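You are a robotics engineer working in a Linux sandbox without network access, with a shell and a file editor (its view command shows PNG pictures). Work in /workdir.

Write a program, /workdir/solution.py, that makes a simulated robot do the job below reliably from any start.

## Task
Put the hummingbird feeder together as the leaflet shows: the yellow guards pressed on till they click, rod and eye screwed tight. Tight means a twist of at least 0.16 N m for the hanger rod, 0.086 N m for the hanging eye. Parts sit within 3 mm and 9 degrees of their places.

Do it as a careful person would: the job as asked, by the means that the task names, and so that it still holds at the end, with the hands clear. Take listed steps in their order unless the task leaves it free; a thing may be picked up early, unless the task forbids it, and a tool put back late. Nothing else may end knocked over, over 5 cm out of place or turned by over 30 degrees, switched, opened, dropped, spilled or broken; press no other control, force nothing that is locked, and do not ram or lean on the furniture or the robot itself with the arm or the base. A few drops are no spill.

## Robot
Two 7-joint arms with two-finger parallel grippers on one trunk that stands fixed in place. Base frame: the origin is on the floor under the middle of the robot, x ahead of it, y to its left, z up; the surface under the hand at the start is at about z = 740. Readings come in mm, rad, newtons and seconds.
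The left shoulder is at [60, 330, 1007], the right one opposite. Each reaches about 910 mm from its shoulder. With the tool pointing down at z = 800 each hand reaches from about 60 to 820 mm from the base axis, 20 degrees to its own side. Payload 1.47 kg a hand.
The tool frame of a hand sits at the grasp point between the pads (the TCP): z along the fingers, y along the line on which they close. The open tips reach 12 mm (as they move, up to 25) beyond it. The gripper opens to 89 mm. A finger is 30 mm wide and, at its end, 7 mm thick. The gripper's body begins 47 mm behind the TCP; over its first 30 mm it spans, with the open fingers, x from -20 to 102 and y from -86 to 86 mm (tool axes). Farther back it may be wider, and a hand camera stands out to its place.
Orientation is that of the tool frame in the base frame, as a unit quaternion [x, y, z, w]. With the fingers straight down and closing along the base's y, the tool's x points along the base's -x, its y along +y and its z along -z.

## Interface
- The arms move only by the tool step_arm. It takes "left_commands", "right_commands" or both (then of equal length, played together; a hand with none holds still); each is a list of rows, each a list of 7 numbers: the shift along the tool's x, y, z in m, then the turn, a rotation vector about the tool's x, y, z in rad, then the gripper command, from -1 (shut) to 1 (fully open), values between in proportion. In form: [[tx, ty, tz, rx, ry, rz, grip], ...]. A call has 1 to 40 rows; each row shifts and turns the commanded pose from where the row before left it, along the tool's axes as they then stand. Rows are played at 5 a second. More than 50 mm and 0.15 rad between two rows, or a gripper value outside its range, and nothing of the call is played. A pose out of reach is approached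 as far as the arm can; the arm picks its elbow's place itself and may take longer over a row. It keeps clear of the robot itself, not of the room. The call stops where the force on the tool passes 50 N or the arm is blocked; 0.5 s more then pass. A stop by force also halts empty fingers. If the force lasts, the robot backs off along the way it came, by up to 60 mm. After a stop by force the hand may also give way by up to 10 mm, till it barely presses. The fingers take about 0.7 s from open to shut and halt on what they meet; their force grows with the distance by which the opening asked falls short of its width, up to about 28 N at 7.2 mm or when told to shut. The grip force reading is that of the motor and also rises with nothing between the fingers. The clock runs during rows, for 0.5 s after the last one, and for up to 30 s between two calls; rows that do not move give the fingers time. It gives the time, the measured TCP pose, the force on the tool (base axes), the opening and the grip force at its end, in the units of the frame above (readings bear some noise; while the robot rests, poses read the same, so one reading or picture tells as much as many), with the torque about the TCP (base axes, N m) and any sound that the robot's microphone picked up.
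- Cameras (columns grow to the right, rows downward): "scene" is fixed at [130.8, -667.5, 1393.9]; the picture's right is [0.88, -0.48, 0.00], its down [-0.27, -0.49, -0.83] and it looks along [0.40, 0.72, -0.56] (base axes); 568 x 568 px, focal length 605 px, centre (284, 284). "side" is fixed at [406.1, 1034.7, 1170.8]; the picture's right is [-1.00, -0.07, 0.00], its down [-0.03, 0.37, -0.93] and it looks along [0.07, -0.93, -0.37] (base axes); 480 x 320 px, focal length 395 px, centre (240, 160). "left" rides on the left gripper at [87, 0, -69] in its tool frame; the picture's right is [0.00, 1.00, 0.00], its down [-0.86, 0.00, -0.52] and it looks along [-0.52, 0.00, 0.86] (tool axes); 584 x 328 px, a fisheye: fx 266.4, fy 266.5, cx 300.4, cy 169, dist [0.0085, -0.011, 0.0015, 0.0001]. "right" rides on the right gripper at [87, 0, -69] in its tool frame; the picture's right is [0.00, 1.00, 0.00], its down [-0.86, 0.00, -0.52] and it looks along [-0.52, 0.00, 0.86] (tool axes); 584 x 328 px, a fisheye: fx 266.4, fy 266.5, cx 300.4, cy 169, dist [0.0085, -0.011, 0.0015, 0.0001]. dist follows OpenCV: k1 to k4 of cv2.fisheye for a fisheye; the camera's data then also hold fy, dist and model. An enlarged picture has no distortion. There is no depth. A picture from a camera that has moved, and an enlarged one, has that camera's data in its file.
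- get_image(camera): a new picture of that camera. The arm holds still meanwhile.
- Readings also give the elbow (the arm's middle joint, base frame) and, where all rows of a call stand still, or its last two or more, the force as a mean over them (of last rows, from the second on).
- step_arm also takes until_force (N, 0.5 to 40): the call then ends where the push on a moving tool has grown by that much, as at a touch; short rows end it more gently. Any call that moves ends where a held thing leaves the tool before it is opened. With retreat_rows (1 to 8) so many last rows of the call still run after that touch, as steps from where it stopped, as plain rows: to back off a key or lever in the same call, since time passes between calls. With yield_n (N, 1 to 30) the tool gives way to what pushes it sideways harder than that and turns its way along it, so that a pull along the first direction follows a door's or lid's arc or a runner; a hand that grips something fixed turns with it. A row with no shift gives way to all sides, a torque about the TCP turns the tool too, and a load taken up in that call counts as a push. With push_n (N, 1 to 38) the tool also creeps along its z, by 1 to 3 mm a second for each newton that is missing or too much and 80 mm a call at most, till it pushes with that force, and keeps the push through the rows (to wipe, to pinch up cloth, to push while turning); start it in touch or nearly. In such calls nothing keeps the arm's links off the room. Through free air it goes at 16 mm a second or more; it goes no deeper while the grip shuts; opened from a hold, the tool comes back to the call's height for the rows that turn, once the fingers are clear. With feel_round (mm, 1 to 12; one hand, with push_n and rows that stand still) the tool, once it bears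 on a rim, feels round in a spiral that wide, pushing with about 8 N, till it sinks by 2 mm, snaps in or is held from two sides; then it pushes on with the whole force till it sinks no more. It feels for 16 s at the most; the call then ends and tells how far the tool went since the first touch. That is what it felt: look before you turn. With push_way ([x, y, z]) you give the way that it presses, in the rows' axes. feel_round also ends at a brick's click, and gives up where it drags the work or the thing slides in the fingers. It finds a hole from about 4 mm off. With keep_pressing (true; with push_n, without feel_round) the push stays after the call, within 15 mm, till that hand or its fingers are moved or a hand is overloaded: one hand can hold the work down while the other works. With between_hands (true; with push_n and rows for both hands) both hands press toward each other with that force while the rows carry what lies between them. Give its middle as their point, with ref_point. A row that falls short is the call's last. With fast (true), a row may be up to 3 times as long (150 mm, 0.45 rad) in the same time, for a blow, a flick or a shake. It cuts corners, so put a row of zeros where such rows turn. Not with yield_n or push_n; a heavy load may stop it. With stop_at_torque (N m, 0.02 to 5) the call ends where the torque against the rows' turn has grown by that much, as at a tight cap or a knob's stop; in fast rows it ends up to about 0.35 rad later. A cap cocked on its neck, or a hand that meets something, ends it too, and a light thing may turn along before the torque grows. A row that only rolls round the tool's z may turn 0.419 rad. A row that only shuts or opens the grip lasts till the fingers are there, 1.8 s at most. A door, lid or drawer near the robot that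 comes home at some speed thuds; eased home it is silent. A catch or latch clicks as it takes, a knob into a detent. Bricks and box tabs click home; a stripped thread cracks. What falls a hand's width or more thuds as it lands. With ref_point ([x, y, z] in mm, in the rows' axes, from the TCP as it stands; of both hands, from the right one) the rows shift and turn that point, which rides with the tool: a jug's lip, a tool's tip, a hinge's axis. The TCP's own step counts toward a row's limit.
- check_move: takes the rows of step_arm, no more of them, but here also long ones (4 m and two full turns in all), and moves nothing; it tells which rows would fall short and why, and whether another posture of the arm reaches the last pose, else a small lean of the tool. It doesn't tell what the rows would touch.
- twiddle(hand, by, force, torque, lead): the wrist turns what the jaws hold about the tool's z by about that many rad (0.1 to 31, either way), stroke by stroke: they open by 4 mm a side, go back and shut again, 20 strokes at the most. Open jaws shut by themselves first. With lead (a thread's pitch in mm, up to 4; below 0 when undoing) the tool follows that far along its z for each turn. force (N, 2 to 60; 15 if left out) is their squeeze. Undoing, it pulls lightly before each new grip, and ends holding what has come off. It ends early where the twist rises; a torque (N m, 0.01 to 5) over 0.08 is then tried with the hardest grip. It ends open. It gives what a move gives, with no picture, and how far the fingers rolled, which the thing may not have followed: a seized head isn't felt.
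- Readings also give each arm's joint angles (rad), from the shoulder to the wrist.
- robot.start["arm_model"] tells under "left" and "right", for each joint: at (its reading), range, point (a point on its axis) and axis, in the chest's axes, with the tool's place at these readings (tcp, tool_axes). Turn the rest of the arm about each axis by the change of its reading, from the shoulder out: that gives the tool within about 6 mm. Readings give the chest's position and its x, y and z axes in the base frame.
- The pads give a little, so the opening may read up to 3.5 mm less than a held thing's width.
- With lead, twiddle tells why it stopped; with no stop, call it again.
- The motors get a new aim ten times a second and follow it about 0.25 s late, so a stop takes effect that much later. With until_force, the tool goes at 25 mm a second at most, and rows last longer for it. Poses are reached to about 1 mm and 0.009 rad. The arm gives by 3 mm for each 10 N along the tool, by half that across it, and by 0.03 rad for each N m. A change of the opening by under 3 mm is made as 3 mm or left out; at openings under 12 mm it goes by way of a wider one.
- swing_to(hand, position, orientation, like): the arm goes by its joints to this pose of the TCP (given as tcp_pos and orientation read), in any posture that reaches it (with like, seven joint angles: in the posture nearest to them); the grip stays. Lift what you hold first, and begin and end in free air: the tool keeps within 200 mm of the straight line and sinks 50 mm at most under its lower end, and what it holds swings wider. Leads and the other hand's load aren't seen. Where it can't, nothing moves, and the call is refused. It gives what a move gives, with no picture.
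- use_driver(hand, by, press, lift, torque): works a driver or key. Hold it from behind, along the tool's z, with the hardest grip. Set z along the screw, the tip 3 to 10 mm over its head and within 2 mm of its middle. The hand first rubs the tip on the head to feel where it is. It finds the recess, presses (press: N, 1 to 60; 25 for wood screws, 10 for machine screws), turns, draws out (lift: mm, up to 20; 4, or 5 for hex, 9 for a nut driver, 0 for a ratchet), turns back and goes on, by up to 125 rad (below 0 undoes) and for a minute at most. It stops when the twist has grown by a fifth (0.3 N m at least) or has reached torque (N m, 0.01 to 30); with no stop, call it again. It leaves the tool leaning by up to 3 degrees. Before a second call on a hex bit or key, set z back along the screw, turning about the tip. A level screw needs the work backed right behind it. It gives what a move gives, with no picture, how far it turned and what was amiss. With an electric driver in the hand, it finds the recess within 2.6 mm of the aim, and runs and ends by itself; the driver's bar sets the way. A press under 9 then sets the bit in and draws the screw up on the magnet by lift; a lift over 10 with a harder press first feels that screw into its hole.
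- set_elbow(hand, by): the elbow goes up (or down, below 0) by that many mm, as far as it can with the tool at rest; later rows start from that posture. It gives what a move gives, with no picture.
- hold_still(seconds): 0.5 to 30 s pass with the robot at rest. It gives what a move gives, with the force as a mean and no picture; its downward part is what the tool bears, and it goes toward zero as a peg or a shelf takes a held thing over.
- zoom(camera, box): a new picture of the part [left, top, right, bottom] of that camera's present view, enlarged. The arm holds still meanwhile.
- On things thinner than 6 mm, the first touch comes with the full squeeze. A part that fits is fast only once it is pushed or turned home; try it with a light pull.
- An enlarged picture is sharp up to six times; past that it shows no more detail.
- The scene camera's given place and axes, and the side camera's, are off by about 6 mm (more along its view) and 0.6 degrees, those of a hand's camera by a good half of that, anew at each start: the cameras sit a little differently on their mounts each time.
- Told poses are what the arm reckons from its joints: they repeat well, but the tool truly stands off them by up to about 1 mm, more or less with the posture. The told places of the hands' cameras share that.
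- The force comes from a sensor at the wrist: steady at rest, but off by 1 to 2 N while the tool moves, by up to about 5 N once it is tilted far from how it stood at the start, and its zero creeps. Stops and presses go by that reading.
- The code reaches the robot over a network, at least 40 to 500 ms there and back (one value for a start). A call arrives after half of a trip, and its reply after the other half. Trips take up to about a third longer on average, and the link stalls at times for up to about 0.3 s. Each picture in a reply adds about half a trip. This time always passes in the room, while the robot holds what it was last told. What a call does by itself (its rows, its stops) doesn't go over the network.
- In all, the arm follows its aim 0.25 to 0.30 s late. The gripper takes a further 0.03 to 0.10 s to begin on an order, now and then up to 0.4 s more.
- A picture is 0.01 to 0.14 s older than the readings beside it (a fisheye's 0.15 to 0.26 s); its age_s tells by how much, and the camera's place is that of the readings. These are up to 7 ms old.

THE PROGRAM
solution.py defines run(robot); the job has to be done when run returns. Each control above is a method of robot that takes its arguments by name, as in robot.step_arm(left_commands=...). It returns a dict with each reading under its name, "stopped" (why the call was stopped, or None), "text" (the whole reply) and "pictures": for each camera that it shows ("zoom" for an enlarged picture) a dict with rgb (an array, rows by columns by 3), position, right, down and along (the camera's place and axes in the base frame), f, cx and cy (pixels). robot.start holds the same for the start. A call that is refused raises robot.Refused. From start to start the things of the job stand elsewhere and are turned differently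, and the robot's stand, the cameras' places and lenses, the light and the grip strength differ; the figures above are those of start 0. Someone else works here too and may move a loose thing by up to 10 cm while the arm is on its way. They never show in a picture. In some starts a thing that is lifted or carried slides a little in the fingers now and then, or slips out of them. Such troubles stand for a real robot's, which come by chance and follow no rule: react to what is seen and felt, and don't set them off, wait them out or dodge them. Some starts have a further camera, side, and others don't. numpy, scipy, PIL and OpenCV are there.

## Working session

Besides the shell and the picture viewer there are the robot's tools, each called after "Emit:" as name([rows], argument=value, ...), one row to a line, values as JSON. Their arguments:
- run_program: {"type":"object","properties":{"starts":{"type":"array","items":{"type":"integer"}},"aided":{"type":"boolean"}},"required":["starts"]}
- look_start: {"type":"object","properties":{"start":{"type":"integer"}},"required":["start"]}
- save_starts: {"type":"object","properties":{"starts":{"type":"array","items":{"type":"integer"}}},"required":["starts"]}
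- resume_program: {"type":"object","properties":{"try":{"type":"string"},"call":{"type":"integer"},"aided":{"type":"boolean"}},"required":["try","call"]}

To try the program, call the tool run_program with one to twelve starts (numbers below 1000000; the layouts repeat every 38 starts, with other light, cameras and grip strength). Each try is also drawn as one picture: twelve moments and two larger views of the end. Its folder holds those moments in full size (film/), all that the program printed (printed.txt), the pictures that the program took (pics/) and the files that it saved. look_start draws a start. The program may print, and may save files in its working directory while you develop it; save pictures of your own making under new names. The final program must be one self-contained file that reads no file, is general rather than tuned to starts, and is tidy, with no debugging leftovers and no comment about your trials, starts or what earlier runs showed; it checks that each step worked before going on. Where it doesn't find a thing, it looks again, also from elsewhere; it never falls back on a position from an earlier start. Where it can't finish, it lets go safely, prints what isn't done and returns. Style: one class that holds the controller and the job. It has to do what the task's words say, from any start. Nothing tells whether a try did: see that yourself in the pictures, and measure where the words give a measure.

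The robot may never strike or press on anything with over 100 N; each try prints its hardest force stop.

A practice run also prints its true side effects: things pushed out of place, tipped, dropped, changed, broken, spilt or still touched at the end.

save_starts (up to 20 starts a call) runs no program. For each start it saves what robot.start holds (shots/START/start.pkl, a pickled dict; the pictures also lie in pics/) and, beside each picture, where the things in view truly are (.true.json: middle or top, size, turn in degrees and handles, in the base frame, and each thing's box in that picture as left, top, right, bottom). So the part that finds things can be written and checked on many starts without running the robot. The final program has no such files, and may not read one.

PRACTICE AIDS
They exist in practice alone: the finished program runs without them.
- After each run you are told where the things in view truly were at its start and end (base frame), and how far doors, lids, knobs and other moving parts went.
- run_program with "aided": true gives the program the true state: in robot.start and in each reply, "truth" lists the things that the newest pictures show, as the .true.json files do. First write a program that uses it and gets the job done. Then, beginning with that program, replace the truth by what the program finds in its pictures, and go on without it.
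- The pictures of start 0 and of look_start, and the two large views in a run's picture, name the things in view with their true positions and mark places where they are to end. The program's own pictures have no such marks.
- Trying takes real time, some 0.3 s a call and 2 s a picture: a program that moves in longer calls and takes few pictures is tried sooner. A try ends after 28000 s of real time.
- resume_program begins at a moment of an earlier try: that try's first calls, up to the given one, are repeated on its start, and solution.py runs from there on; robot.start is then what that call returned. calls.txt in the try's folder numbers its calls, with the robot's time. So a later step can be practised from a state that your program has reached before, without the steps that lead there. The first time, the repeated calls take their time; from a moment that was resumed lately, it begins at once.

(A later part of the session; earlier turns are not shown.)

```bash
cd /workdir && sed -n 331,640p src/50_job.py
```

```text
        view.screens += self.feeder_solids(middle(part), 70, lambda other: other is not part)
        T, share = refine(view, KINDS[part.kind].solids, frames, span, freedom(part.T, part.level))
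        if share < 0.4:
            self.forget(part)
            raise Setback(f'the {part.kind} is not where it was')
        return T

    def feeder_solids(self, point, radius, wanted=lambda part: True):
        """Those solids of the mounted parts that come within radius of a point."""
        return [solid for part in self.mounted() if wanted(part)
                for solid, points in zip(placed(KINDS[part.kind].solids, part.T), KINDS[part.kind].skins)
                if np.linalg.norm(carry(part.T, points) - point, axis=1).min() < radius]

    def set_feeder(self, T):
        self.feeder = T
        for part in self.mounted():
            part.T = T @ part.seat

    def locate_feeder(self, hand, point, radius, span=6, turns=(-4, 0, 4)):
        """Refits the feeder's frame in a close picture of a point of it."""
        def firm(part):
            return part.kind not in ('flower', 'perch', 'eye')
        view = self.zoom(hand, point, radius)
        view.screens += view.load + self.feeder_solids(point, 2 * radius, lambda part: not firm(part))
        solids = placed(self.feeder_solids(point, 1.3 * radius, firm), np.linalg.inv(self.feeder))
        frames = [swung(self.feeder, point, angle) for angle in (turns if self.mounted('cover') else (0,))]
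        T, share = refine(view, solids, frames, span, (2, 2, 1e-3, 1e-5, 1e-5, 0.05))
        if share < 0.35:
            raise Setback('the feeder is not where it was')
        self.set_feeder(T)

    def locate_load(self, hand):
        """Refits how the held part sits in the fingers."""
        load, T = self.held[hand], self.carried(hand)
        model = KINDS[load.kind]
        view = self.zoom(hand, carry(T, UP * min(model.middle[2], 25)), min(model.size + 10, 60))
        T, share = refine(view, model.solids, [T], 7, (2, 1, 0.2, 0.008, 0.04, 0.03), self.pose(hand)[:3, :3])
        if share < 0.35:
            raise Setback(f'the {load.kind} sits badly in the fingers')
        load.hold = np.linalg.inv(T) @ self.pose(hand)

    # ------------------------------------------------------------ getting ready

    def touch_mat(self, hand):
        """Feels for the height of the mat."""
        place = self.free_spots(hand, self.shoulder[hand] + 450 * heading(-15 * SIDE[hand]), 25)[0][1]
        self.park(OTHER[hand])
        self.set_jaws(hand, 0.0)
        above = frame(place + UP * (tip_reach(0) + 12), tool_axes(self.facing(hand, place)))
        self.travel(hand, raised(above, 30))
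        self.move(hand, above, pace=15.0)
        if not self.lower(hand, 30, 1.5, force=3.0):
            raise Setback('the mat was not felt')
        error = self.pose(hand)[2, 3] - tip_reach(0)
        if abs(error) > 8:
            self.rise(hand, HOVER)
            raise Setback('something lies on the mat where it was felt for')
        self.floor[hand] += error
        self.aim[hand] = raised(self.aim[hand], -error)
        self.rise(hand, HOVER)

    def calibrate(self, hand):
        """Finds how the camera truly sits on the hand, by looking at one part from several sides."""
        def awkwardness(part):
            distance = apart(middle(part), self.shoulder[hand])
            return (abs(distance - 470) + max(0, -SIDE[hand] * middle(part)[1]) + 60 * self.jitter()
                    + 150 * (part.kind == 'guard'))
        part = min((part for part in self.loose() if part.level and lean(part.T) < 1
                    and part.kind in ('flower', 'guard', 'perch', 'moat')), key=awkwardness, default=None)
        if part is None:
            raise Setback('there is no part to check the camera on')
        model, place = KINDS[part.kind], middle(part)
        self.park(OTHER[hand])
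        self.set_jaws(hand, FULLY_OPEN)
        views, marks = [], []
        for roll, height, aside in ((-120, 60, 0), (-60, 80, -75), (0, 190, 0), (60, 80, 75), (120, 60, 0)):
            axes = tool_axes(self.facing(hand, place) + roll)
            self.travel(hand, self.lifted(hand, frame(place + UP * height + aside * axes[:, 1], axes)), rest=3)
            views.append(self.zoom(hand, place, model.size + 22))
            marks.append(project(views[-1], carry(self.locate(views[-1], part, 15), model.middle)))

        def misses(x):
            mount = nudge(np.eye(4), x[:6])
            return np.concatenate([(project(view, place + [*x[6:], 0], view.told @ mount) - mark) / view.f
                                   * np.linalg.norm(view.told[:3, 3] - place) for view, mark in zip(views, marks)]
                                  + [x[:3] / 30, x[3:6] / 0.06])

        def scene(x, view):
            return model.solids, nudge(part.T, [*x[6:8], 0, 0, 0, x[8]]), view.told @ nudge(np.eye(4), x[:6])

        x, share = edge_fit(views, scene, [*least_squares(misses, np.zeros(8)).x, 0],
                            (3, 3, 3, 0.01, 0.01, 0.01, 2, 2, 0.1), spans=(1.0, 0.8, 0.6, 0.4), gap=0.7)
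        if share < 0.4 or np.abs(misses(x[:8])).max() > 2:
            raise Setback(f'the pictures of the {hand} camera do not agree')
        self.mount[hand] = nudge(np.eye(4), x[:6])

    def look_round(self):
        views = {}
        for hand in HANDS:
            self.look_from(hand, (STATIONS[0][0], STATIONS[0][1] * SIDE[hand]))
            views[hand] = self.picture(hand)
        self.measure_mat(views)
        self.parts = []
        self.survey()

    # ------------------------------------------------------------ planning

    def jitter(self):
        """A random cost that grows with the setbacks, so that a failed plan isn't simply repeated."""
        return self.chance.random() * min(self.setbacks, 3)

    def strain(self, hand, T):
        """How near a pose is to the ends of the arm's ranges; infinite beyond them."""
        wrist = T[:3, 3] - TOOL_LENGTH * T[:3, 2] - self.shoulder[hand]
        along = wrist @ T[:3, 2]
        stretch = np.hypot(along, np.linalg.norm(wrist - along * T[:3, 2]) - WRIST_OFFSET)
        roll, across = self.roll(hand, T), -SIDE[hand] * T[1, 3]
        if stretch > ARM_REACH or abs(roll) > ROLL_RANGE or across > 220:
            return np.inf
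        return (roll / ROLL_RANGE) ** 4 + max(0, across + 50) / 100 + max(0, stretch - 600) / 30

    def pose_cost(self, hand, T, opening, standing):
        """How awkward it is to come down into a pose; infinite where that can't be done."""
        strain = max(self.strain(hand, T), self.strain(hand, raised(T, HOVER)))
        if strain == np.inf:
            return strain
        movers = hand_columns(T, opening)
        gap = min(clearance(movers, standing), self.leaflet_gap(movers) + 4)
        return strain + 12 / min(gap, 20) if gap > 1.5 and movers[:, 2].min() > -MAT_THICKNESS else np.inf

    def plan(self, part, choices, ends, hands=HANDS, standing=None):
        """The best hand and grip to take a part to one of ends(hand, grip): (cost, tool pose, seat) triples."""
        standing = self.standing(part) if standing is None else standing
        starts = [(grip.cost + self.jitter() + self.pose_cost(hand, part.T @ grip.hold, jaw_opening(grip.width), standing),
                   hand, grip) for grip in choices for hand in hands]
        plans = []
        for cost, hand, grip in sorted((start for start in starts if start[0] < np.inf), key=lambda start: start[0]):
            best = Record(cost=min([plan.cost for plan in plans], default=np.inf), end=None)
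            for extra, end, seat in ends(hand, grip):
                if cost + extra < best.cost:
                    total = cost + extra + self.pose_cost(hand, end, jaw_opening(grip.width), standing)
                    if total < best.cost:
                        best = Record(cost=total, hand=hand, part=part, grip=grip, end=end, seat=seat)
            if best.end is not None or plans:
                plans.append(best if best.end is not None else plans[-1])
            if len(plans) > 60:
                break
        return plans[-1] if plans else None

    def grips_on(self, part, pitches):
        return grips(part, self.ground(middle(part), 0)[0] if part.seat is None else part.T[2, 3], pitches)

    def mat_grid(self, step):
        ticks = [np.arange(-half, half, step) for half in self.mat.half]
        places = self.mat.middle + np.array(list(itertools.product(*ticks))) @ self.mat.axes.T
        return np.column_stack([places, np.zeros(len(places))])

    def free_spots(self, hand, near, radius, without=None):
        """The best places on the mat, as (cost, place), for a hand to set down a thing of this radius."""
        places, standing = self.mat_grid(30), self.standing(without)
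        if self.site is not None:
            standing = np.vstack([standing, [*self.site[:2], 0, 0, 115]])
        gap = (np.linalg.norm(places[:, None, :2] - standing[:, :2], axis=2) - standing[:, 4]).min(axis=1, initial=200)
        gap = np.minimum(gap, self.inside_mat(places) + 5) - radius
        reach = np.linalg.norm(places[:, :2] - self.shoulder[hand][:2], axis=1)
        costs = (100 / np.clip(gap, 1, 60) + np.linalg.norm(places - near * [1, 1, 0], axis=1) / 300
                 + np.maximum(0, np.abs(reach - 480) - 110) / 30 + np.maximum(0, -SIDE[hand] * places[:, 1]) / 100)
        spots = [(costs[i] + self.jitter(), places[i]) for i in np.argsort(costs)[:8] if gap[i] > 5]
        if not spots:
            raise Setback('there is no free place on the mat')
        return sorted(spots, key=lambda spot: spot[0])

    def plan_shift(self, part, choices, hands=HANDS, target=None):
        """A plan to set a part down in a handy place (or on target), upright or else nearer to that."""
        model = KINDS[part.kind]
        radius = np.linalg.norm(model.points[:, :2] - model.middle[:2], axis=1).max()
        near = middle(part) if self.feeder is None else self.site
        spots = {hand: [(0, target)] if target is not None else self.free_spots(hand, near, radius + 8, part)
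                 for hand in hands}
        rolls = range(-135, 136, 90 if part.kind == 'perch' else 45)     # a perch can then be gripped either way

        def ends(hand, grip):
            for (cost, place), roll in itertools.product(spots[hand], rolls):
                yield cost, frame(place, turn('z', self.facing(hand, place) + roll)) @ grip.landing, None

        for wanted, play in ((0, model.rights), (90, 7), (180, 20)):
            plan = self.plan(part, list(landings(part.kind, choices, wanted, play)), ends, hands)
            if plan or lean(part.T) < wanted + 45:
                return plan
        return None

    def plan_mount(self, part):
        """A plan to take a part straight to one of its open seats."""
        if not part.level or lean(part.T) > 2:
            return None
        taken = [other.seat[:3, 3] for other in self.mounted(part.kind)]
        seats = [seat for seat in SEATS[part.kind][0] if all(apart(seat[:3, 3], place) > 1 for place in taken)]
        step = {'cover': 90, 'flower': 60, 'perch': 360}.get(part.kind, 30)
        seats = [seat @ frame(axes=turn('z', angle)) for seat in seats for angle in range(0, 360, step)]

        def ends(hand, grip):
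            for seat in seats:
                end = self.feeder @ seat @ grip.hold
                yield (abs(self.roll(hand, end) - 110) / 40 if part.kind in THREADS else 0), end, seat

        choices = [grip for grip in self.grips_on(part, [0]) if grip.handle == 0]
        return self.plan(part, choices, ends)

    # ------------------------------------------------------------ handling

    def reach_round(self, plan):
        """Looks at a part from above, and comes down with the open jaws around it."""
        hand, part, grip = plan.hand, plan.part, plan.grip
        model = KINDS[part.kind]
        self.set_jaws(hand, jaw_opening(grip.width))
        self.travel(hand, raised(part.T @ grip.hold, HOVER), rest=3)
        if part.seat is None:
            self.scan(hand)
            if not any(other is part for other in self.parts):
                raise Setback(f'the {part.kind} has been moved')
        if part.seat is None or part.kind == 'perch':
            part.T = self.locate(self.zoom(hand, middle(part), min(model.size + 16, 75)), part, 10)
        else:
            self.locate_feeder(hand, carry(part.T, UP * 10), 60)
        pose = part.T @ grip.hold
        tips = self.bulk(hand, pose)[:, 2].min()
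        depth = np.clip(carry(part.T, model.points)[:, 2].max() - tips + 6, 10, 40)
        self.move(hand, raised(pose, max(depth, HOVER - 15)), raised(pose, depth), pace=25.0)
        if self.lower(hand, depth, 5.0, force=5.0):
            if self.pose(hand)[2, 3] > pose[2, 3] + (2 if part.level else 6):
                raise Setback(f'the fingers met something on the way to the {part.kind}')
            self.rise(hand, 1.0)

    def close_on(self, hand, part, width):
        self.set_jaws(hand, 0.0)
        if not -3.5 < self.width(hand) - width < 3 or self.width(hand) < 1:
            raise Setback(f'the fingers did not close on the {part.kind}')

    def pick(self, plan):
        hand, part = plan.hand, plan.part
        self.park(OTHER[hand])
        self.reach_round(plan)
        self.close_on(hand, part, plan.grip.width)
        hold = np.linalg.inv(part.T) @ self.pose(hand)
        hold[:3, 3] += hold[:3, 1] * -(hold[:3, 1] @ (hold[:3, 3] - plan.grip.hold[:3, 3]))
        self.held[hand] = Record(kind=part.kind, hold=hold, width=plan.grip.width)
        self.forget(part)
        self.rise(hand, 20, pace=10.0)

    def release(self, hand, width):
        self.held[hand] = None
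        self.set_jaws(hand, jaw_opening(width))

    def set_down(self, plan):
        """Sets the held part down where planned, and looks how it came to rest."""
        hand, kind = plan.hand, plan.part.kind
        self.travel(hand, raised(plan.end, 15))
        self.lower(hand, 15, 4.0)
        place = carry(self.carried(hand), KINDS[kind].middle)
        self.release(hand, plan.grip.width)
        self.rise(hand, HOVER + KINDS[kind].size, rest=3)
        part = self.examine(hand, [kind], np.array([*place[:2], min(place[2], 10) if kind != 'basin' else RIM]))
        if part is None:
            raise Setback(f'the {kind} is not where it was set down')
        return part

    def shift(self, part, target=None):
        plan = self.plan_shift(part, self.grips_on(part, PITCHES), target=target)
        if plan is None:
            self.make_room(part)
            return part
        self.pick(plan)
        return self.set_down(plan)

    def make_room(self, part):
        """Takes away the nearest neighbour of a part that can't be got at."""
        for other in sorted(self.loose(), key=lambda other: apart(middle(other), middle(part)))[1:4]:
            if other.kind not in ('basin', 'cover') and apart(middle(other), middle(part)) < 150:
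                plan = self.plan_shift(other, self.grips_on(other, PITCHES))
                if plan:
                    self.pick(plan)
                    self.set_down(plan)
                    return
        raise Setback(f'the {part.kind} cannot be reached')

    def find(self, kind):
        if not self.loose(kind):
            self.survey()
        if not self.loose(kind):
            raise Setback(f'no loose {kind} is to be seen')
        return min(self.loose(kind), key=lambda part: -middle(part)[1] * (1 if kind == 'guard' else -1)
                   + 200 * self.jitter())

    def put_on(self, hand, seat):
        """Lowers the held part over its peg, as far as it goes by itself."""
        kind = self.held[hand].kind
        entry = SEATS[kind][1] - seat[2, 3]
        depth = 4.0 if kind in THREADS else entry - (1.5 if kind == 'guard' else 0)
        radius = max(KINDS[kind].beads[0, 4], PAD_HALF)
        for attempt in range(3):
            goal = self.feeder @ seat @ self.held[hand].hold
            aside = -radius * goal[:3, 0] if radius < 40 else goal[:3, 1] * (radius + 40) * np.sign(goal[1, 1] * SIDE[hand])
            self.travel(hand, self.lifted(hand, shifted(raised(goal, entry + 14), aside)), rest=3)
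            self.locate_load(hand)
            self.locate_feeder(hand, carry(self.feeder @ seat, UP * (entry - 8)), max(radius, 50))
            goal = self.feeder @ seat @ self.held[hand].hold
            self.move(hand, raised(goal, max(entry + 8, self.aim[hand][2, 3] - goal[2, 3])), pace=25.0)
            self.settle(hand, raised(goal, entry + 2))
            self.lower(hand, depth + 4, 2.0)
            sunk = goal[2, 3] + entry - self.pose(hand)[2, 3]
```

```bash
cd /workdir && sed -n 641,940p src/50_job.py
```

```text
            if sunk < depth - 2 and attempt:
                self.follow(hand, [self.aim[hand]] * 3, push_n=8, feel_round=3)
                sunk = goal[2, 3] + entry - self.pose(hand)[2, 3]
            if sunk >= depth - 2:
                return
            self.rise(hand, max(sunk, 0) + 10, pace=8.0)
        raise Setback(f'the {kind} does not go over its peg')

    def bring(self, kind):
        """Takes a loose part of this kind to its seat, and gives it with the hand that still holds it."""
        part = self.find(kind)
        for _ in range(5):
            plan = self.plan_mount(part)
            if plan:
                self.pick(plan)
                self.put_on(plan.hand, plan.seat)
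                part = Record(kind=kind, T=self.feeder @ plan.seat, seat=plan.seat, level=True, fast=False)
                self.parts.append(part)
                self.held[plan.hand] = None
                return plan.hand, part, plan.grip
            part = self.shift(part)
        raise Setback(f'the {kind} cannot be taken to its seat')

    def check_seat(self, hand, part):
        """Looks whether a part sits where it belongs; one that doesn't counts as loose again."""
        self.locate_feeder(hand, carry(part.T, UP * 5), 60)
        view = self.zoom(hand, middle(part), min(KINDS[part.kind].size + 16, 75))
        T = self.locate(view, part, 8)
        if apart(T[:3, 3], part.T[:3, 3]) > 2.2:
            self.forget(part)
            raise Setback(f'the {part.kind} does not sit in its place')

    # ------------------------------------------------------------ the steps

    def place_basin(self):
        """Clears a site that both hands reach, and sets the basin on it."""
        def crowding(places, part):
            room = {'cover': 92, 'flower': 104, 'guard': 104, 'eye': 140}.get(part.kind, 124)
            standing = columns(part.kind, part.T)
            return (np.linalg.norm(places[:, None, :2] - standing[:, :2], axis=2) - standing[:, 4]).min(axis=1) < room

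        basin = self.find('basin')
        places = np.vstack([basin.T[:3, 3] * [1, 1, 0], self.mat_grid(10)])
        reach = np.max([np.linalg.norm(places[:, :2] - self.shoulder[hand][:2], axis=1) for hand in HANDS], axis=0)
        distance = np.linalg.norm(places - places[0], axis=1)
        costs = (distance / 300 + (distance > 0) + np.abs(places[:, 1]) / 150 + np.maximum(0, reach - 590) / 30
                 + sum(crowding(places, part) * (4 if part.kind == 'cover' else 1.5)
                       for part in self.loose() if part is not basin))
        fit = (reach < 615) & (self.inside_mat(places) > 75) & (np.abs(places[:, 1]) < 110) & (places[:, 0] > 420)
        self.site = places[np.where(fit, costs, costs + 1000 + reach).argmin()]
        for _ in range(8):
            blockers = [part for part in self.loose() if part.kind != 'basin' and crowding(self.site[None], part)[0]]
            if blockers:
                self.shift(blockers[0])
            elif apart(self.find('basin').T[:3, 3], self.site) > 8:
                self.shift(self.find('basin'), self.site)
            else:
                basin = self.find('basin')
                basin.seat = np.eye(4)
                self.set_feeder(frame(basin.T[:3, 3] * [1, 1, 0], turn('z', 45)))
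                return
        raise Setback('the basin is not on its site')

    def add(self, kind, count):
        """Sees to it that so many parts of this kind sit on the feeder."""
        while len(self.mounted(kind)) < count:
            self.heard = ''
            hand, part, grip = self.bring(kind)
            self.release(hand, grip.width)
            self.rise(hand, HOVER, rest=3)
            self.check_seat(hand, part)
            part.fast = kind != 'guard' or 'snap' in self.heard
        for part in self.mounted(kind):
            if not part.fast:
                self.click(part)

    def reach_for(self, hands, poses, opening, standing):
        """The hand and the pose, of those given, that are the least awkward."""
        cost, hand, pose = min(((self.pose_cost(hand, T, opening, standing) + self.jitter(), hand, T)
                                for hand in hands for T in poses), key=lambda choice: choice[0])
        if cost == np.inf:
            raise Setback('there is no room for the hand')
        return hand, pose

    def press(self, hand, force, until=None):
        """Builds up a downward push in small steps, giving way sideways, until a sound is heard."""
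        zero, self.heard = self.force(hand), ''
        for _ in range(16):
            push = self.force(hand) - zero
            if push[2] > force - 1.5 or (until and until in self.heard):
                return
            step = np.array([*np.clip(0.2 * push[:2], -1, 1), -np.clip((force - push[2]) / 2, 1, 3)])
            self.follow(hand, [shifted(self.aim[hand], step / 2)] + [shifted(self.aim[hand], step)] * 3)

    def click(self, guard):
        """Presses a guard home with the shut fingertips."""
        top = carry(guard.T, UP * (GUARD_TOP + 1.5 + tip_reach(0)))
        hand, pose = self.reach_for(HANDS, [frame(top, tool_axes(yaw)) for yaw in range(0, 360, 15)], 0,
                                    self.standing(guard))
        self.park(OTHER[hand])
        self.set_jaws(hand, 0.0)
        self.travel(hand, raised(pose, 14))
        self.move(hand, raised(pose, 3), pace=8.0, rest=3)
        self.press(hand, 39, until='snap')
        guard.fast = 'snap' in self.heard
        self.move(hand, raised(pose, 3), raised(pose, 30), pace=12.0)
        if not guard.fast:
            raise Setback('a guard did not click')

    def stroke(self, hand, part, sweep, rate, centre):
        """Presses on the gripped part and turns it clockwise; tells whether it came to its seat."""
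        thread, start = THREADS[part.kind], raised(self.aim[hand], -3.0)
        self.follow(hand, [raised(start, 1.5), start])
        angles = np.linspace(0, sweep, int(np.ceil(sweep / rate)) + 1)[1:]
        seated = self.follow(hand, [raised(swung(start, centre, -angle), -thread.lead * angle / 360)
                                    for angle in angles], stop_at_torque=thread.tight / 2)
        part.seat = part.seat @ frame(axes=turn('z', tool_yaw(self.pose(hand)) - tool_yaw(start)))
        self.set_feeder(self.feeder)
        if not seated:
            self.follow(hand, [raised(self.aim[hand], 2.5)])
        self.set_jaws(hand, 38.0)
        return seated

    def screw_down(self, part):
        """Turns a part down its thread, stroke by stroke, until the twist rises."""
        thread = THREADS[part.kind]
        hand = min(HANDS, key=lambda hand: apart(self.aim[hand][:3, 3], part.T[:3, 3]))
        self.park(OTHER[hand])
        self.set_jaws(hand, 38.0)
        for _ in range(16):
            facing = self.facing(hand, part.T[:3, 3])
            roll = 135 if part.kind == 'rod' else 45 + wrap(bearing(part.T[:, 0]) - facing - 45, 180)
            pose = frame(carry(part.T, UP * (thread.tips + tip_reach(thread.width))), tool_axes(facing + roll))
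            if apart(self.aim[hand][:3, 3], pose[:3, 3]) > 10:
                self.travel(hand, raised(pose, HOVER))
            start, back = self.aim[hand], roll - self.roll(hand, self.aim[hand])
            self.follow(hand, [rolled(start, angle) for angle in np.linspace(0, back, 15)[1:]])
            self.move(hand, pose, pace=15.0, rest=3)
            self.locate_feeder(hand, carry(part.T, UP * (20 if part.kind == 'rod' else -10)), 60)
            self.settle(hand, frame([*part.T[:2, 3], pose[2, 3]], pose[:3, :3]))
            self.close_on(hand, part, thread.width)
            if self.stroke(hand, part, min(thread.sweep, roll + 135), thread.rate, self.aim[hand][:3, 3]):
                self.rise(hand, HOVER)
                return hand
        raise Setback(f'the {part.kind} does not come to its seat')

    def hold_feeder(self, hand):
        """Presses on the cover between two flowers, with the hand leaning out of the other's way."""
        poses = []
        for yaw in bearing(self.feeder[:, 0]) + np.arange(45, 360, 90):
            if abs(wrap(yaw - 90 * SIDE[hand])) < 60:
                corner, axes = self.feeder[:3, 3] + 54 * heading(yaw) + UP * (COVER_TOP + 2), tool_axes(yaw, -30)
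                poses.append(frame(corner - axes @ [PAD_HALF, 0, tip_reach(0)], axes))
        _, pose = self.reach_for([hand], poses, 0, self.standing())
        self.set_jaws(hand, 0.0)
        self.travel(hand, raised(pose, HOVER))
        self.move(hand, raised(pose, 3), pace=15.0, rest=3)
        self.press(hand, 15)
        return pose

    def tighten(self, hand, part):
        """Twists a seated part tight, a little at a time, while the other hand holds the feeder."""
        thread, holder = THREADS[part.kind], OTHER[hand]
        self.park(hand)
        rest = self.hold_feeder(holder)
        standing = np.vstack([self.standing(part), hand_columns(rest, 0)])
        choices = [grip for grip in self.grips_on(part, [thread.pitch]) if grip.handle == thread.handle
                   and abs(wrap(tool_yaw(part.T @ grip.hold) - 90 * SIDE[hand] - 10)) < (50 if thread.pitch else 100)]
        plan = self.plan(part, choices, lambda _, grip: [(0, swung(part.T @ grip.hold, part.T[:3, 3], -25), None)],
                         [hand], standing)
        if plan is None:
            raise Setback(f'there is no room to tighten the {part.kind}')
        self.reach_round(plan)
        self.follow(hand, [self.aim[hand]] * 3)
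        force, moment = self.force(hand), np.array(self.last[f'{hand}_moment'])
        self.close_on(hand, part, plan.grip.width)
        twists = [0.0]
        while len(twists) < 40 and min(twists[-2:]) < 1.5 * thread.tight:
            step = 0 if twists[-1] >= 1.5 * thread.tight else 1.5
            self.follow(hand, [swung(self.aim[hand], part.T[:3, 3], -step)] * 4)
            arm = (self.pose(hand)[:3, 3] - part.T[:3, 3]) / 1000
            twists.append((self.last[f'{hand}_moment'] - moment + np.cross(arm, self.force(hand) - force))[2])
        part.fast = sorted(twists)[-2] > 1.2 * thread.tight
        self.set_jaws(hand, 38.0)
        self.rise(hand, HOVER + 40)
        self.move(holder, raised(rest, 3), raised(rest, HOVER), pace=15.0)
        self.park(holder)
        if not part.fast:
            raise Setback(f'the {part.kind} did not get tight')

    def screw_on(self, kind):
        if not self.mounted(kind):
            hand, part, _ = self.bring(kind)
            part.seat = np.linalg.inv(self.feeder) @ frame(part.T[:3, 3], tool_axes(tool_yaw(self.pose(hand))) @ UPSET)
            self.stroke(hand, part, min(THREADS[kind].sweep, self.roll(hand, self.aim[hand]) + 135), 8, part.T[:3, 3])
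        part = self.mounted(kind)[0]
        self.tighten(self.screw_down(part), part)

    def inspect(self):
        """Looks at every part on the feeder once more, and turns back a perch that has crept round."""
        for perch in self.mounted('perch'):
            plan = self.plan(perch, [grip for grip in self.grips_on(perch, [0]) if grip.handle == 0],
                             lambda _, grip: [(0, perch.T @ grip.hold, None)])
            if plan is None:
                continue
            hand = plan.hand
            self.park(OTHER[hand])
            self.set_jaws(hand, jaw_opening(plan.grip.width))
            for _ in range(3):
                self.travel(hand, raised(perch.T @ plan.grip.hold, HOVER), rest=3)
                self.locate_feeder(hand, carry(perch.T, [-25, 0, 5]), 70, turns=range(-8, 9, 4))
                T = self.locate(self.zoom(hand, middle(perch), 45), perch, 5)
                if abs(wrap(bearing(T[:, 0]) - bearing(perch.T[:, 0]))) < 5:
                    break
                self.reach_round(plan)
                self.close_on(hand, perch, plan.grip.width)
                self.move(hand, self.feeder @ perch.seat @ plan.grip.hold)
                self.release(hand, plan.grip.width)
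                self.set_feeder(self.feeder)

    # ------------------------------------------------------------ the whole

    def let_go(self):
        """Frees both hands: what they hold is set down on the mat."""
        for hand in HANDS:
            load = self.held[hand]
            if not load:
                self.set_jaws(hand, min(FULLY_OPEN, self.width(hand) + 12) if self.width(hand) > 1 else 0.0)
            if self.mat is not None and self.aim[hand][2, 3] < 245:
                self.rise(hand, 40, pace=10.0)
        for hand in HANDS:
            load = self.held[hand]
            if load:
                part = Record(kind=load.kind, T=self.carried(hand))
                grip = Record(hold=load.hold, width=load.width, cost=0)
                plan = self.plan_shift(part, [grip], [hand])
                self.set_down(plan)

    def recover(self):
        self.let_go()
        if self.feeder is not None:
            hand = 'left' if self.feeder[1, 3] > 0 else 'right'
            self.set_jaws(hand, FULLY_OPEN)
            self.look_from(hand, self.feeder[:3, 3] + [-70, 60 * SIDE[hand], 0])
            self.locate_feeder(hand, carry(self.feeder, UP * RIM), 200, span=110, turns=range(-42, 43, 6))
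        if self.mat is not None:
            self.survey()

    def persist(self, step, *details):
        """Does a step, and after a setback puts things in order and tries again."""
        for self.setbacks in range(ATTEMPTS):
            try:
                if self.setbacks:
                    self.recover()
                return step(*details)
            except (Setback, self.robot.Refused) as setback:
                print(f'Setback: {setback}.')
        raise Setback('too many setbacks')

    def steps(self):
        yield 'looking round', self.look_round
        for hand in HANDS:
            yield f'feeling for the mat with the {hand} hand', self.touch_mat, hand
            yield f'checking the {hand} camera', self.calibrate, hand
        yield 'looking round again', self.look_round
        yield 'the basin', self.place_basin
        for kind in ('cover', 'flower', 'guard', 'perch', 'rod', 'moat', 'eye'):
            for count in range(1, KINDS[kind].count + 1):
                name = f'{kind} {count}' if KINDS[kind].count > 1 else f'the {kind}'
                yield (name, self.screw_on, kind) if kind in THREADS else (name, self.add, kind, count)
        yield 'the last check', self.inspect

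    def run(self):
        to_do = list(self.steps())
        try:
            for hand in HANDS:
                self.unwind(hand)
            while to_do:
                self.persist(*to_do[0][1:])
                to_do.pop(0)
        except Setback:
            print('Not done: ' + ', '.join(step[0] for step in to_do) + '.')
        else:
            print('The feeder is put together.')
        try:
            self.let_go()
            for hand in HANDS:
                self.park(hand)
        except (Setback, self.robot.Refused) as setback:
            print(f'The hands could not be cleared: {setback}.')


def run(robot):
    FeederJob(robot).run()
```

```bash
cd /workdir && cat dev.py mock.py mk.sh build.py ed.py
```

```text
# ======== development harness (not part of the final program)
import time, pickle, os, re, traceback, builtins
np.set_printoptions(precision=2, suppress=True, linewidth=220)
_LOG = open('log.txt', 'w'); _S = Record(n=0, depth=0, truth=None, job=None, fits=0, cpu=0)
def log(*a): builtins.print(' ' * _S.depth, *a, file=_LOG, flush=True)
def print(*a): log('PRINT', *a); builtins.print('[%d]' % _S.n, *a)
_NAMES = dict(basin='feeder basin', cover='feeder cover', flower='port flower', guard='bee guard', perch='feeder perch', rod='hanger rod', moat='ant moat')
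class _Robot:
    def __init__(s, r): s._r = r; s.start = r.start; s.Refused = r.Refused
    def __getattr__(s, name):
        def call(**k):
            _S.n += 1
            try: L = getattr(s._r, name)(**k)
            except s.Refused as e: log(_S.n, 'REFUSED', name, e); raise
            if L.get('truth'): _S.truth = L['truth']
            if name == 'step_arm':
                h = 'left' if 'left_commands' in k else 'right'; rows = k.pop(h + '_commands'); J = _S.job
                extra = ' '.join(x for x in L['text'].split('\n') if not x.startswith(('left_', 'right_', 'chest', 'time', 'left joints', 'right joints')))
                P = np.array(L[h + '_tcp_pos']) - UP * J.floor[h]
                log(_S.n, h[0].upper(), 't%.0f' % L['time_s'], 'n%d' % len(rows), k or '', P.round(1), 'e', (P - J.aim[h][:3, 3]).round(1), 'y%.0f' % tool_yaw(J.aim[h]), 'q%.0f' % np.degrees(L[h + '_joint angles'][6]), 'F', np.round(L.get(h + '_mean force', L[h + '_contact_force']), 1), 'Mz', L[h + '_moment'][2], 'w', L[h + '_gripper_width'], re.sub(r'; the commanded.*', '', extra)[:260])
            return L
        return call
def _truth_near(P):
    T = [t for t in _S.truth or [] if apart(t['centre'], P) < 30]
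    return ' | '.join('%s %s y%s t%s z%s' % (t['name'].split()[1], t['centre'][:2], t['yaw'], t['tilt'], np.array(t['foot_top_z']) - 746) for t in sorted(T, key=lambda t: apart(t['centre'], P))[:3])
def _draw(view, solids, T, name):
    im = view.rgb[:, :, ::-1].copy(); back = np.linalg.inv(T)
    p, t = visible_edges(solids, carry(back, view.T[:3, 3]), 1.5, placed(view.screens, back))
    for u in project(view, carry(T, p)):
        if np.all(np.abs(u) < 5000): cv2.circle(im, (int(u[0] * 16), int(u[1] * 16)), 16, (0, 255, 255), -1, cv2.LINE_AA, 4)
    cv2.imwrite('f%04d_%s.jpg' % (_S.n, name), im, [1, 80])
_refine, _identify = refine, identify
def refine(view, solids, frames, span, spread, *a):
    T, share = _refine(view, solids, frames, span, spread, *a)
    if not _S.fits:
        T0 = frames[len(frames) // 2]; name = next((k for k in KINDS if KINDS[k].solids is solids), 'feeder')
        log(_S.n, 'fit', name, T[:3, 3], 'd', T[:3, 3] - T0[:3, 3], 'yaw %.1f (%+.1f) lean %.1f share %.2f' % (bearing(T[:, 0]), wrap(bearing(T[:, 0]) - bearing(T0[:, 0])), lean(T), share), _truth_near(T[:3, 3])); _draw(view, solids, T, name)
    return T, share
def identify(view, masks, kinds, ray, ground, level):
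    _S.fits = 1; kind, T, q = _identify(view, masks, kinds, ray, ground, level); _S.fits = 0
    if kind: log(_S.n, 'identify', kinds, level, '->', kind, T[:3, 3], 'yaw %.0f lean %.0f q %.2f' % (bearing(T[:, 0]), lean(T), q), _truth_near(T[:3, 3])); _draw(view, KINDS[kind].solids, T, 'id_' + kind)
    else: log(_S.n, 'identify', kinds, 'nothing', view.T[:3, 3] - ray * view.T[2, 3] / ray[2]); cv2.imwrite('f%04d_none.jpg' % _S.n, view.rgb[:, :, ::-1])
    return kind, T, q
def _short(a):
    if isinstance(a, Record):
        if hasattr(a, 'grip'): T = a.part.T @ a.grip.hold; return 'plan(%s %s cost %.1f yaw %.0f pitch %.0f h%d -> %s yaw %.0f pitch %.0f)' % (a.hand, a.part.kind, a.cost, tool_yaw(T), np.degrees(np.arcsin(T[2, 0])), a.grip.handle, a.end[:3, 3].round(), tool_yaw(a.end), np.degrees(np.arcsin(a.end[2, 0])))
        if hasattr(a, 'T'): return '%s@%s' % (a.kind, a.T[:3, 3].round())
    return a if isinstance(a, (str, int, float)) else '.'
def _trace(name):
    f = getattr(FeederJob, name)
    def g(self, *a, **k):
        log('>', name, *map(_short, a)); _S.depth += 1
        try: return f(self, *a, **k)
        finally: _S.depth -= 1
    setattr(FeederJob, name, g)
for _n in 'survey scan touch_mat calibrate pick set_down shift make_room put_on check_seat click screw_down hold_feeder tighten inspect recover let_go'.split(): _trace(_n)
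_persist, _steps = FeederJob.persist, FeederJob.steps
def _checkpoint(self, step, *a):
    _S.step += 1
    log('==== step', _S.step, step.__name__, a, 'call', _S.n, 'cpu %.0f' % time.process_time(), 'real %.0f' % (time.time() - _S.t0))
    pickle.dump((_S.n, {k: v for k, v in vars(self).items() if k not in ('robot', 'last')}), open('state%02d.pkl' % _S.step, 'wb'))
    if _S.step > globals().get('STOP', 99): raise KeyboardInterrupt
    _persist(self, step, *a)
    if step.__name__ == 'g': log('   mount', [(m[:3, 3], np.degrees(Rotation.from_matrix(m[:3, :3]).as_rotvec())) for m in self.mount.values()], self.floor)
    if step.__name__ == 'look_round': log('   mat', self.mat.middle - self.mat.half, self.mat.middle + self.mat.half, bearing(self.mat.axes[:, 0]), 'missing', self.missing(), 'strays', self.strays)
FeederJob.persist = _checkpoint
def run(robot):
    _S.t0 = time.time(); _S.step = 0; r = _Robot(robot)
    try:
        if globals().get('RESUME'):
            job = _S.job = FeederJob.__new__(FeederJob); _S.n, state = pickle.load(open('/workdir/runs/%s/state%02d.pkl' % RESUME, 'rb'))
            vars(job).update(state); job.robot = r; job.last = robot.start if 'left_tcp_pos' in robot.start else robot.hold_still(seconds=.5)
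            _S.step = RESUME[1] - 1; job.unwind = lambda hand: None; job.steps = lambda: list(_steps(job))[RESUME[1] - 1:]
        else: job = _S.job = FeederJob(r)
        if 'hook' in globals(): hook(job)
        job.run()
    except KeyboardInterrupt: pass
    except Exception: log(traceback.format_exc()); builtins.print(traceback.format_exc()[-600:])
    log('==== end call', _S.n, 'cpu %.0f' % time.process_time(), 'real %.0f' % (time.time() - _S.t0))
# kinematic dry run of the planner on the true layouts
from lib import *
from truths import truth
import sys,time,traceback
np.set_printoptions(precision=1,suppress=True,linewidth=200)
N={'feeder basin':'basin','feeder cover':'cover','port flower':'flower','bee guard':'guard','feeder perch':'perch','hanger rod':'rod','ant moat':'moat'}
class R:
    class Refused(Exception): pass
def matrect(s):
    st=pickle.load(open(f'shots/{s}/start.pkl','rb')); P=[]
    for h,p in st['pictures'].items():
        if h=='side' or (s==32 and h=='right'): continue
        v=make_view(p,746,np.eye(4)); r,g,b=v.rgb.reshape(-1,3).T+4.; t=(g>1.15*r)&(b>1.05*r)&(g>40); c=np.median([r[t],g[t],b[t]],axis=1) if t.mean()>.05 else None
        if c is None: continue
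        m=cv2.morphologyEx((colour_masks(v,c)['mat']&(sight(v,all_pixels(v))[...,2]<-.4)).astype(np.uint8),cv2.MORPH_OPEN,np.ones((5,5)))
        _,l,t,_=cv2.connectedComponentsWithStats(m); P.append(on_level(v,all_pixels(v)[l==1+t[1:,4].argmax()],0)[:,:2])
    lo,hi=np.percentile(P[-1] if len(P)<2 else np.vstack(P),[.3,99.7],axis=0); return lo,hi
class M(FeederJob):
    def follow(s,h,poses,**k):
        for T in poses:
            d=np.linalg.inv(s.aim[h])@T; r=Rotation.from_matrix(d[:3,:3]).as_rotvec()
            assert np.linalg.norm(d[:3,3])<=50 and np.linalg.norm(r)<=(.15 if np.hypot(*r[:2])>1e-4 else .419),(d,r)
            s.aim[h]=T
            w=T[:3,3]-247*T[:3,2]-s.shoulder[h]; a=w@T[:3,2]; s.maxs=max(s.maxs,np.hypot(a,np.linalg.norm(w-a*T[:3,2])-76))
            if s.mat is not None: s.minl=min(s.minl,s.leaflet_gap(s.bulk(h,T)))
        s.t+=len(poses)*.2+.7; s.n+=1; L=s.last=dict(s.last); L[h+'_tcp_pos']=T[:3,3]+[0,0,746]; L[h+'_orientation']=Rotation.from_matrix(T[:3,:3]).as_quat()
        if s.opening[h]: L[h+'_gripper_width']=s.opening[h]
        if s.turning: L[h+'_moment']=np.array(L[h+'_moment'])+[0,0,.02]
        if 'stop_at_torque' in k: s.k+=1; return s.k%9==0
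        return False
    def close_on(s,h,p,w): s.set_jaws(h,0.); s.last[h+'_gripper_width']=w
    def press(s,h,f,until=None): s.heard='snap'; s.last[h+'_gripper_width']=0; s.t+=8
    def look_round(s): pass
    def touch_mat(s,h): pass
    def calibrate(s,h): pass
    def scan(s,h): pass
    def zoom(s,h,p,r):
        c=s.pose(h)@s.lens[h]; u=project(s.wide[h],p,c)
        if not in_picture(s.wide[h],u,10): s.note.append('OUT OF VIEW %s'%u)
        s.pics+=1; return None
    def locate(s,v,p,span): return p.T
    def locate_feeder(s,h,p,r,**k): s.zoom(h,p,r)
    def locate_load(s,h): s.pics+=1
    def tighten(s,h,p): s.turning=1; FeederJob.tighten(s,h,p); s.turning=0
    def release(s,h,w):
        if s.held[h]: s.rel=s.carried(h)
        FeederJob.release(s,h,w)
    def examine(s,h,kinds,place):
        s.zoom(h,place,1); T=s.rel
        if lean(T)<40: T=frame([*T[:2,3],0],turn('z',bearing(T[:,0])))
        p=Record(kind=kinds[0],T=T,seat=None,level=True); s.parts.append(p); return p
    def set_down(s,p):
        T=p.part.T@p.grip.hold; s.note.append('%s(%.0f>%.0f c%.0f)'%(p.part.kind,np.degrees(np.arcsin(T[2,0])),np.degrees(np.arcsin(p.end[2,0])),p.cost)); return FeederJob.set_down(s,p)
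    def recover(s): s.note.append('RECOVER'); s.let_go()
for s in map(int,sys.argv[1:]) if sys.argv[1:] else range(38):
    r=R(); r.start=pickle.load(open(f'shots/{s}/start.pkl','rb')); j=M(r); j.t=j.n=j.k=j.pics=j.turning=j.maxs=0; j.minl=99; j.note=[]; t0=time.time()
    lo,hi=matrect(s); hi[0]=min(hi[0],lo[0]+440); j.mat=Record(middle=(lo+hi)/2,half=(hi-lo)/2,axes=np.eye(2))
    for t in truth(s):
        k=N[t['name']]; A=turn('z',t['yaw']+(30 if k=='flower' else 0))@(LYING if t['tilt']>60 else turn('x',t['tilt']))
        j.parts.append(Record(kind=k,T=resting(k,A,np.array(t['centre']),-6 if t['tilt'] else 0),seat=None,level=not t['tilt'] or t['tilt']>60))
    rng=np.random.default_rng(s)
    while 1:
        p=np.array([*rng.uniform(lo+30,hi-30),0]); T=resting('eye',turn('z',rng.uniform(0,360))@LYING,p,0)
        if gaps(columns('eye',T),j.standing())[0].min()>20 and p[1]<200: break
    j.parts.append(Record(kind='eye',T=T,seat=None,level=True))
    out=[]; print=lambda x:out.append(x)
    try: j.run()
    except Exception: out.append(traceback.format_exc()[-700:])
    del print
    print(s,'mat',lo.round(),hi.round(),'site',j.site[:2].round() if j.site is not None else None,'t%.0f n%d p%d cpu%.0f reach%.0f leaf%.0f'%(j.t,j.n,j.pics,time.time()-t0,j.maxs,j.minl),' '.join(j.note),[o for o in out if 'put together' not in o][:3] or '',flush=True)
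#!/bin/bash
# usage: mk.sh 'python statements'
cd /workdir; echo "$1" > /tmp/opt.py; python3 build.py dev.py /tmp/opt.py; python3 -m py_compile solution.py && echo built
import glob,sys
src='\n\n'.join(open(f).read().rstrip('\n')+'\n' for f in sorted(glob.glob('/workdir/src/*.py')))
for f in sys.argv[1:]: src+='\n\n'+open(f).read()
open('/workdir/solution.py','w').write(src)
def sub(p,*pairs):
    p='/workdir/src/'+p if p[0].isdigit() else p; s=open(p).read()
    for a,b in zip(pairs[::2],pairs[1::2]):
        assert s.count(a)==1,(s.count(a),a)
        s=s.replace(a,b)
    open(p,'w').write(s)
```

```bash
cd /workdir && ls runs | tail -12 && grep "==== " runs/015_start0/log.txt | cut -c1-120 && awk '/==== step 21/,/==== step 22/' runs/015_start0/log.txt | cut -c1-200 | grep -E "stop_at|fit|PRINT|>|until" | head -70
```

```text
009_start75
010_start0
011_start0
012_start0
013_start0
014_start0
015_start0
015_start1
015_start23
015_start32
016_start0
016_start32
 ==== step 1 look_round () call 2 cpu 1 real 7
 ==== step 2 g ('left',) call 34 cpu 12 real 86
 ==== step 3 g ('left',) call 38 cpu 12 real 98
 ==== step 4 g ('right',) call 49 cpu 13 real 128
 ==== step 5 g ('right',) call 55 cpu 13 real 146
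 ==== step 6 look_round () call 68 cpu 14 real 178
 ==== step 7 place_basin () call 99 cpu 22 real 250
 ==== step 8 add ('cover', 1) call 140 cpu 29 real 380
 ==== step 9 add ('flower', 1) call 169 cpu 31 real 467
 ==== step 10 add ('flower', 2) call 189 cpu 32 real 520
 ==== step 11 add ('flower', 3) call 208 cpu 34 real 570
 ==== step 12 add ('flower', 4) call 227 cpu 35 real 619
 ==== step 13 add ('guard', 1) call 261 cpu 37 real 710
 ==== step 14 add ('guard', 2) call 301 cpu 42 real 850
 ==== step 15 add ('guard', 3) call 332 cpu 44 real 967
 ==== step 16 add ('guard', 4) call 365 cpu 46 real 1110
 ==== step 17 add ('perch', 1) call 405 cpu 51 real 1280
 ==== step 18 add ('perch', 2) call 424 cpu 52 real 1351
 ==== step 19 add ('perch', 3) call 443 cpu 53 real 1428
 ==== step 20 add ('perch', 4) call 464 cpu 55 real 1506
 ==== step 21 screw_on ('rod',) call 495 cpu 58 real 1629
 ==== step 22 add ('moat', 1) call 732 cpu 77 real 5927
 ==== step 23 screw_on ('eye',) call 768 cpu 78 real 6047
 ==== end call 1143 cpu 116 real 10295
 > pick plan(right rod cost 2.5 yaw 0 pitch 0 h0 -> [555.  -0. 179.] yaw 135 pitch 0)
  > scan right
  503 fit rod [ 529.61 -211.11   -0.  ] d [-0.91  0.25  0.  ] yaw 0.0 (-0.0) lean 0.0 share 0.74 rod [530.0, -210.0] y0.0 t0 z[  0. 129.]
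  505 R t718 n8 {'until_force': 5.0} [ 530.1 -210.9  123.8] e [ 0.5  0.2 -0. ] y0 q27 F [ 0.4 -0.7 -0.1] Mz 0.03 w 20.0 
 > put_on right .
  509 fit rod [566.58 -12.66  82.1 ] d [ 0.4  -1.36 -0.  ] yaw 135.1 (+0.0) lean 0.1 share 0.85 rod [566.0, -11.0] y135.0 t1 z[ 82. 212.] | basin [555.0, 0.0] y85.0 t0 z[ 0. 68.] | cover [554.0, 0.0] 
  510 fit feeder [554.07  -0.61  -0.  ] d [-0.71 -0.44  0.  ] yaw 44.4 (-0.6) lean 0.0 share 0.83 cover [554.0, 0.0] y134.0 t0 z[36. 60.] | basin [555.0, 0.0] y85.0 t0 z[ 0. 68.] | rod [566.0, -11.0] 
  513 R t731 n4 {'until_force': 4.0} [554.1   0.9 187.3] e [ 1.1 -0.4  1.5] y135 q-76 F [ 1.2 -1.6  2.8] Mz 0.05 w 6.0 
 515 R t739 n30 {'stop_at_torque': 0.08} [554.5  -2.  186.7] e [1.4 0.6 4.8] y-101 q143 F [2.6 0.8 3.4] Mz 0.05 w 6.0 
 > screw_down rod@[554.  -1.  56.]
  520 fit feeder [555.31  -1.15  -0.  ] d [ 1.24 -0.54  0.  ] yaw 42.7 (-1.7) lean 0.0 share 0.77 cover [555.0, 0.0] y133.0 t0 z[36. 60.] | basin [556.0, 0.0] y83.0 t0 z[ 0. 68.] | rod [556.0, 0.0] y-
  524 R t754 n12 {'stop_at_torque': 0.08} [556.4  -0.7 166.8] e [1.1 0.5 3.9] y-101 q71 F [ 0.6 -0.1  0.6] Mz 0.03 w 17.6 stopped in row 10 (right hand): the torque grew by the amount asked
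 > tighten right rod@[555.  -1.  56.]
  > hold_feeder left
  538 fit feeder [556.33  -1.41  -0.  ] d [ 1.03 -0.25  0.  ] yaw 42.3 (-0.5) lean 0.0 share 0.66 cover [557.0, -1.0] y132.0 t0 z[36. 60.] | basin [557.0, 0.0] y83.0 t0 z[ 0. 68.] | rod [557.0, 0.0] y
  540 R t785 n8 {'until_force': 5.0} [564.   -8.6  86.4] e [-0.2 -0.3  0.5] y-41 q65 F [ 0.6 -0.5 -0.2] Mz 0.04 w 35.2 
 PRINT Setback: the rod did not get tight.
 > recover
  > let_go
  590 fit feeder [555.49  -2.08  -0.  ] d [-0.84 -0.68 -0.  ] yaw 41.3 (-1.0) lean 0.0 share 0.60 cover [555.0, -1.0] y131.0 t0 z[36. 60.] | basin [556.0, -1.0] y81.0 t0 z[ 0. 68.] | rod [556.0, -1.0]
  > survey
   > scan right
   > scan left
 > screw_down rod@[555.  -2.  56.]
  605 fit feeder [556.25  -1.37  -0.  ] d [0.75 0.72 0.  ] yaw 41.6 (+0.3) lean 0.0 share 0.67 basin [556.0, -1.0] y81.0 t0 z[ 0. 68.] | rod [556.0, -1.0] y10.0 t0 z[ 62. 191.] | cover [555.0, -1.0] y
  611 L t903 n12 {'stop_at_torque': 0.08} [557.8  -0.9 165.7] e [1.6 0.7 3. ] y-169 q-127 F [0.9 0.1 4.1] Mz 0.02 w 17.6 
  616 fit feeder [557.7   -1.03  -0.  ] d [ 1.46  0.33 -0.  ] yaw 39.9 (-1.6) lean 0.0 share 0.68 basin [557.0, -1.0] y79.0 t0 z[ 0. 68.] | cover [557.0, -1.0] y130.0 t0 z[36. 60.] | rod [557.0, -1.0]
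  620 L t918 n12 {'stop_at_torque': 0.08} [558.3  -1.2 166. ] e [ 0.6 -0.2  3.1] y-169 q-127 F [-2.6  0.8  7.2] Mz 0.02 w 17.6 
  625 fit feeder [558.55  -0.85  -0.  ] d [0.85 0.19 0.  ] yaw 39.2 (-0.7) lean 0.0 share 0.69 basin [558.0, -1.0] y79.0 t0 z[ 0. 68.] | rod [558.0, -1.0] y-170.0 t0 z[ 60. 189.] | cover [557.0, 0.0] 
  631 L t935 n12 {'stop_at_torque': 0.08} [558.1  -1.2 166.1] e [ 0.2 -0.2  2.3] y-169 q-127 F [-1.2  1.2  5. ] Mz 0.04 w 17.6 
  638 fit feeder [558.75  -1.25  -0.  ] d [ 0.2  -0.41 -0.  ] yaw 39.0 (-0.2) lean 0.0 share 0.70 basin [558.0, -1.0] y79.0 t0 z[ 0. 68.] | cover [558.0, -1.0] y129.0 t0 z[36. 60.] | rod [558.0, -1.0]
  642 L t953 n12 {'stop_at_torque': 0.08} [559.   -1.4 166.7] e [ 0.2 -0.1  3.8] y-169 q-127 F [-2.2  1.   4.4] Mz 0.04 w 17.6 
  647 fit feeder [559.45  -1.19  -0.  ] d [0.69 0.06 0.  ] yaw 38.7 (-0.3) lean 0.0 share 0.68 basin [559.0, -1.0] y78.0 t0 z[ 0. 68.] | rod [559.0, -1.0] y10.0 t0 z[ 58. 187.] | cover [558.0, -1.0] y
  653 L t970 n12 {'stop_at_torque': 0.08} [561.5  -0.6 165.6] e [2.  0.8 2.8] y-169 q-127 F [1.5 0.1 2.8] Mz 0.03 w 17.6 
  658 fit feeder [561.68  -0.7   -0.  ] d [2.23 0.49 0.  ] yaw 35.5 (-3.2) lean 0.0 share 0.68 basin [561.0, -1.0] y75.0 t0 z[ 0. 68.] | rod [561.0, -1.0] y101.0 t0 z[ 57. 186.] | cover [561.0, 0.0] y
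  664 L t987 n12 {'stop_at_torque': 0.08} [561.8  -0.9 165.5] e [ 0.1 -0.2  3. ] y-169 q-126 F [-2.2  0.9  4.6] Mz 0.03 w 17.6 
  669 fit feeder [562.41  -0.45  -0.  ] d [0.73 0.25 0.  ] yaw 34.8 (-0.7) lean 0.0 share 0.70 cover [562.0, 0.0] y125.0 t0 z[36. 60.] | basin [562.0, -1.0] y74.0 t0 z[ 0. 68.] | rod [562.0, -1.0] y-1
  673 L t1001 n12 {'stop_at_torque': 0.08} [564.    0.4 166.7] e [1.6 0.9 3.8] y-168 q50 F [ 0.2 -1.8  0.4] Mz 0.02 w 17.6 stopped in row 6 (left hand): the torque grew by the amount asked
 > tighten left rod@[562.  -0.  56.]
  > hold_feeder right
  689 fit feeder [566.11  -1.81  -0.  ] d [ 3.7  -1.36  0.  ] yaw 35.0 (+0.2) lean 0.0 share 0.46 basin [566.0, 1.0] y53.0 t0 z[ 0. 68.] | rod [566.0, 1.0] y118.0 t0 z[ 56. 185.] | cover [567.0, 1.0] 
  691 L t1035 n8 {'until_force': 5.0} [570.9   7.9  86.9] e [0.2 0.2 1. ] y64 q63 F [ 0.2 -0.5  1.7] Mz -0.01 w 35.6 
```

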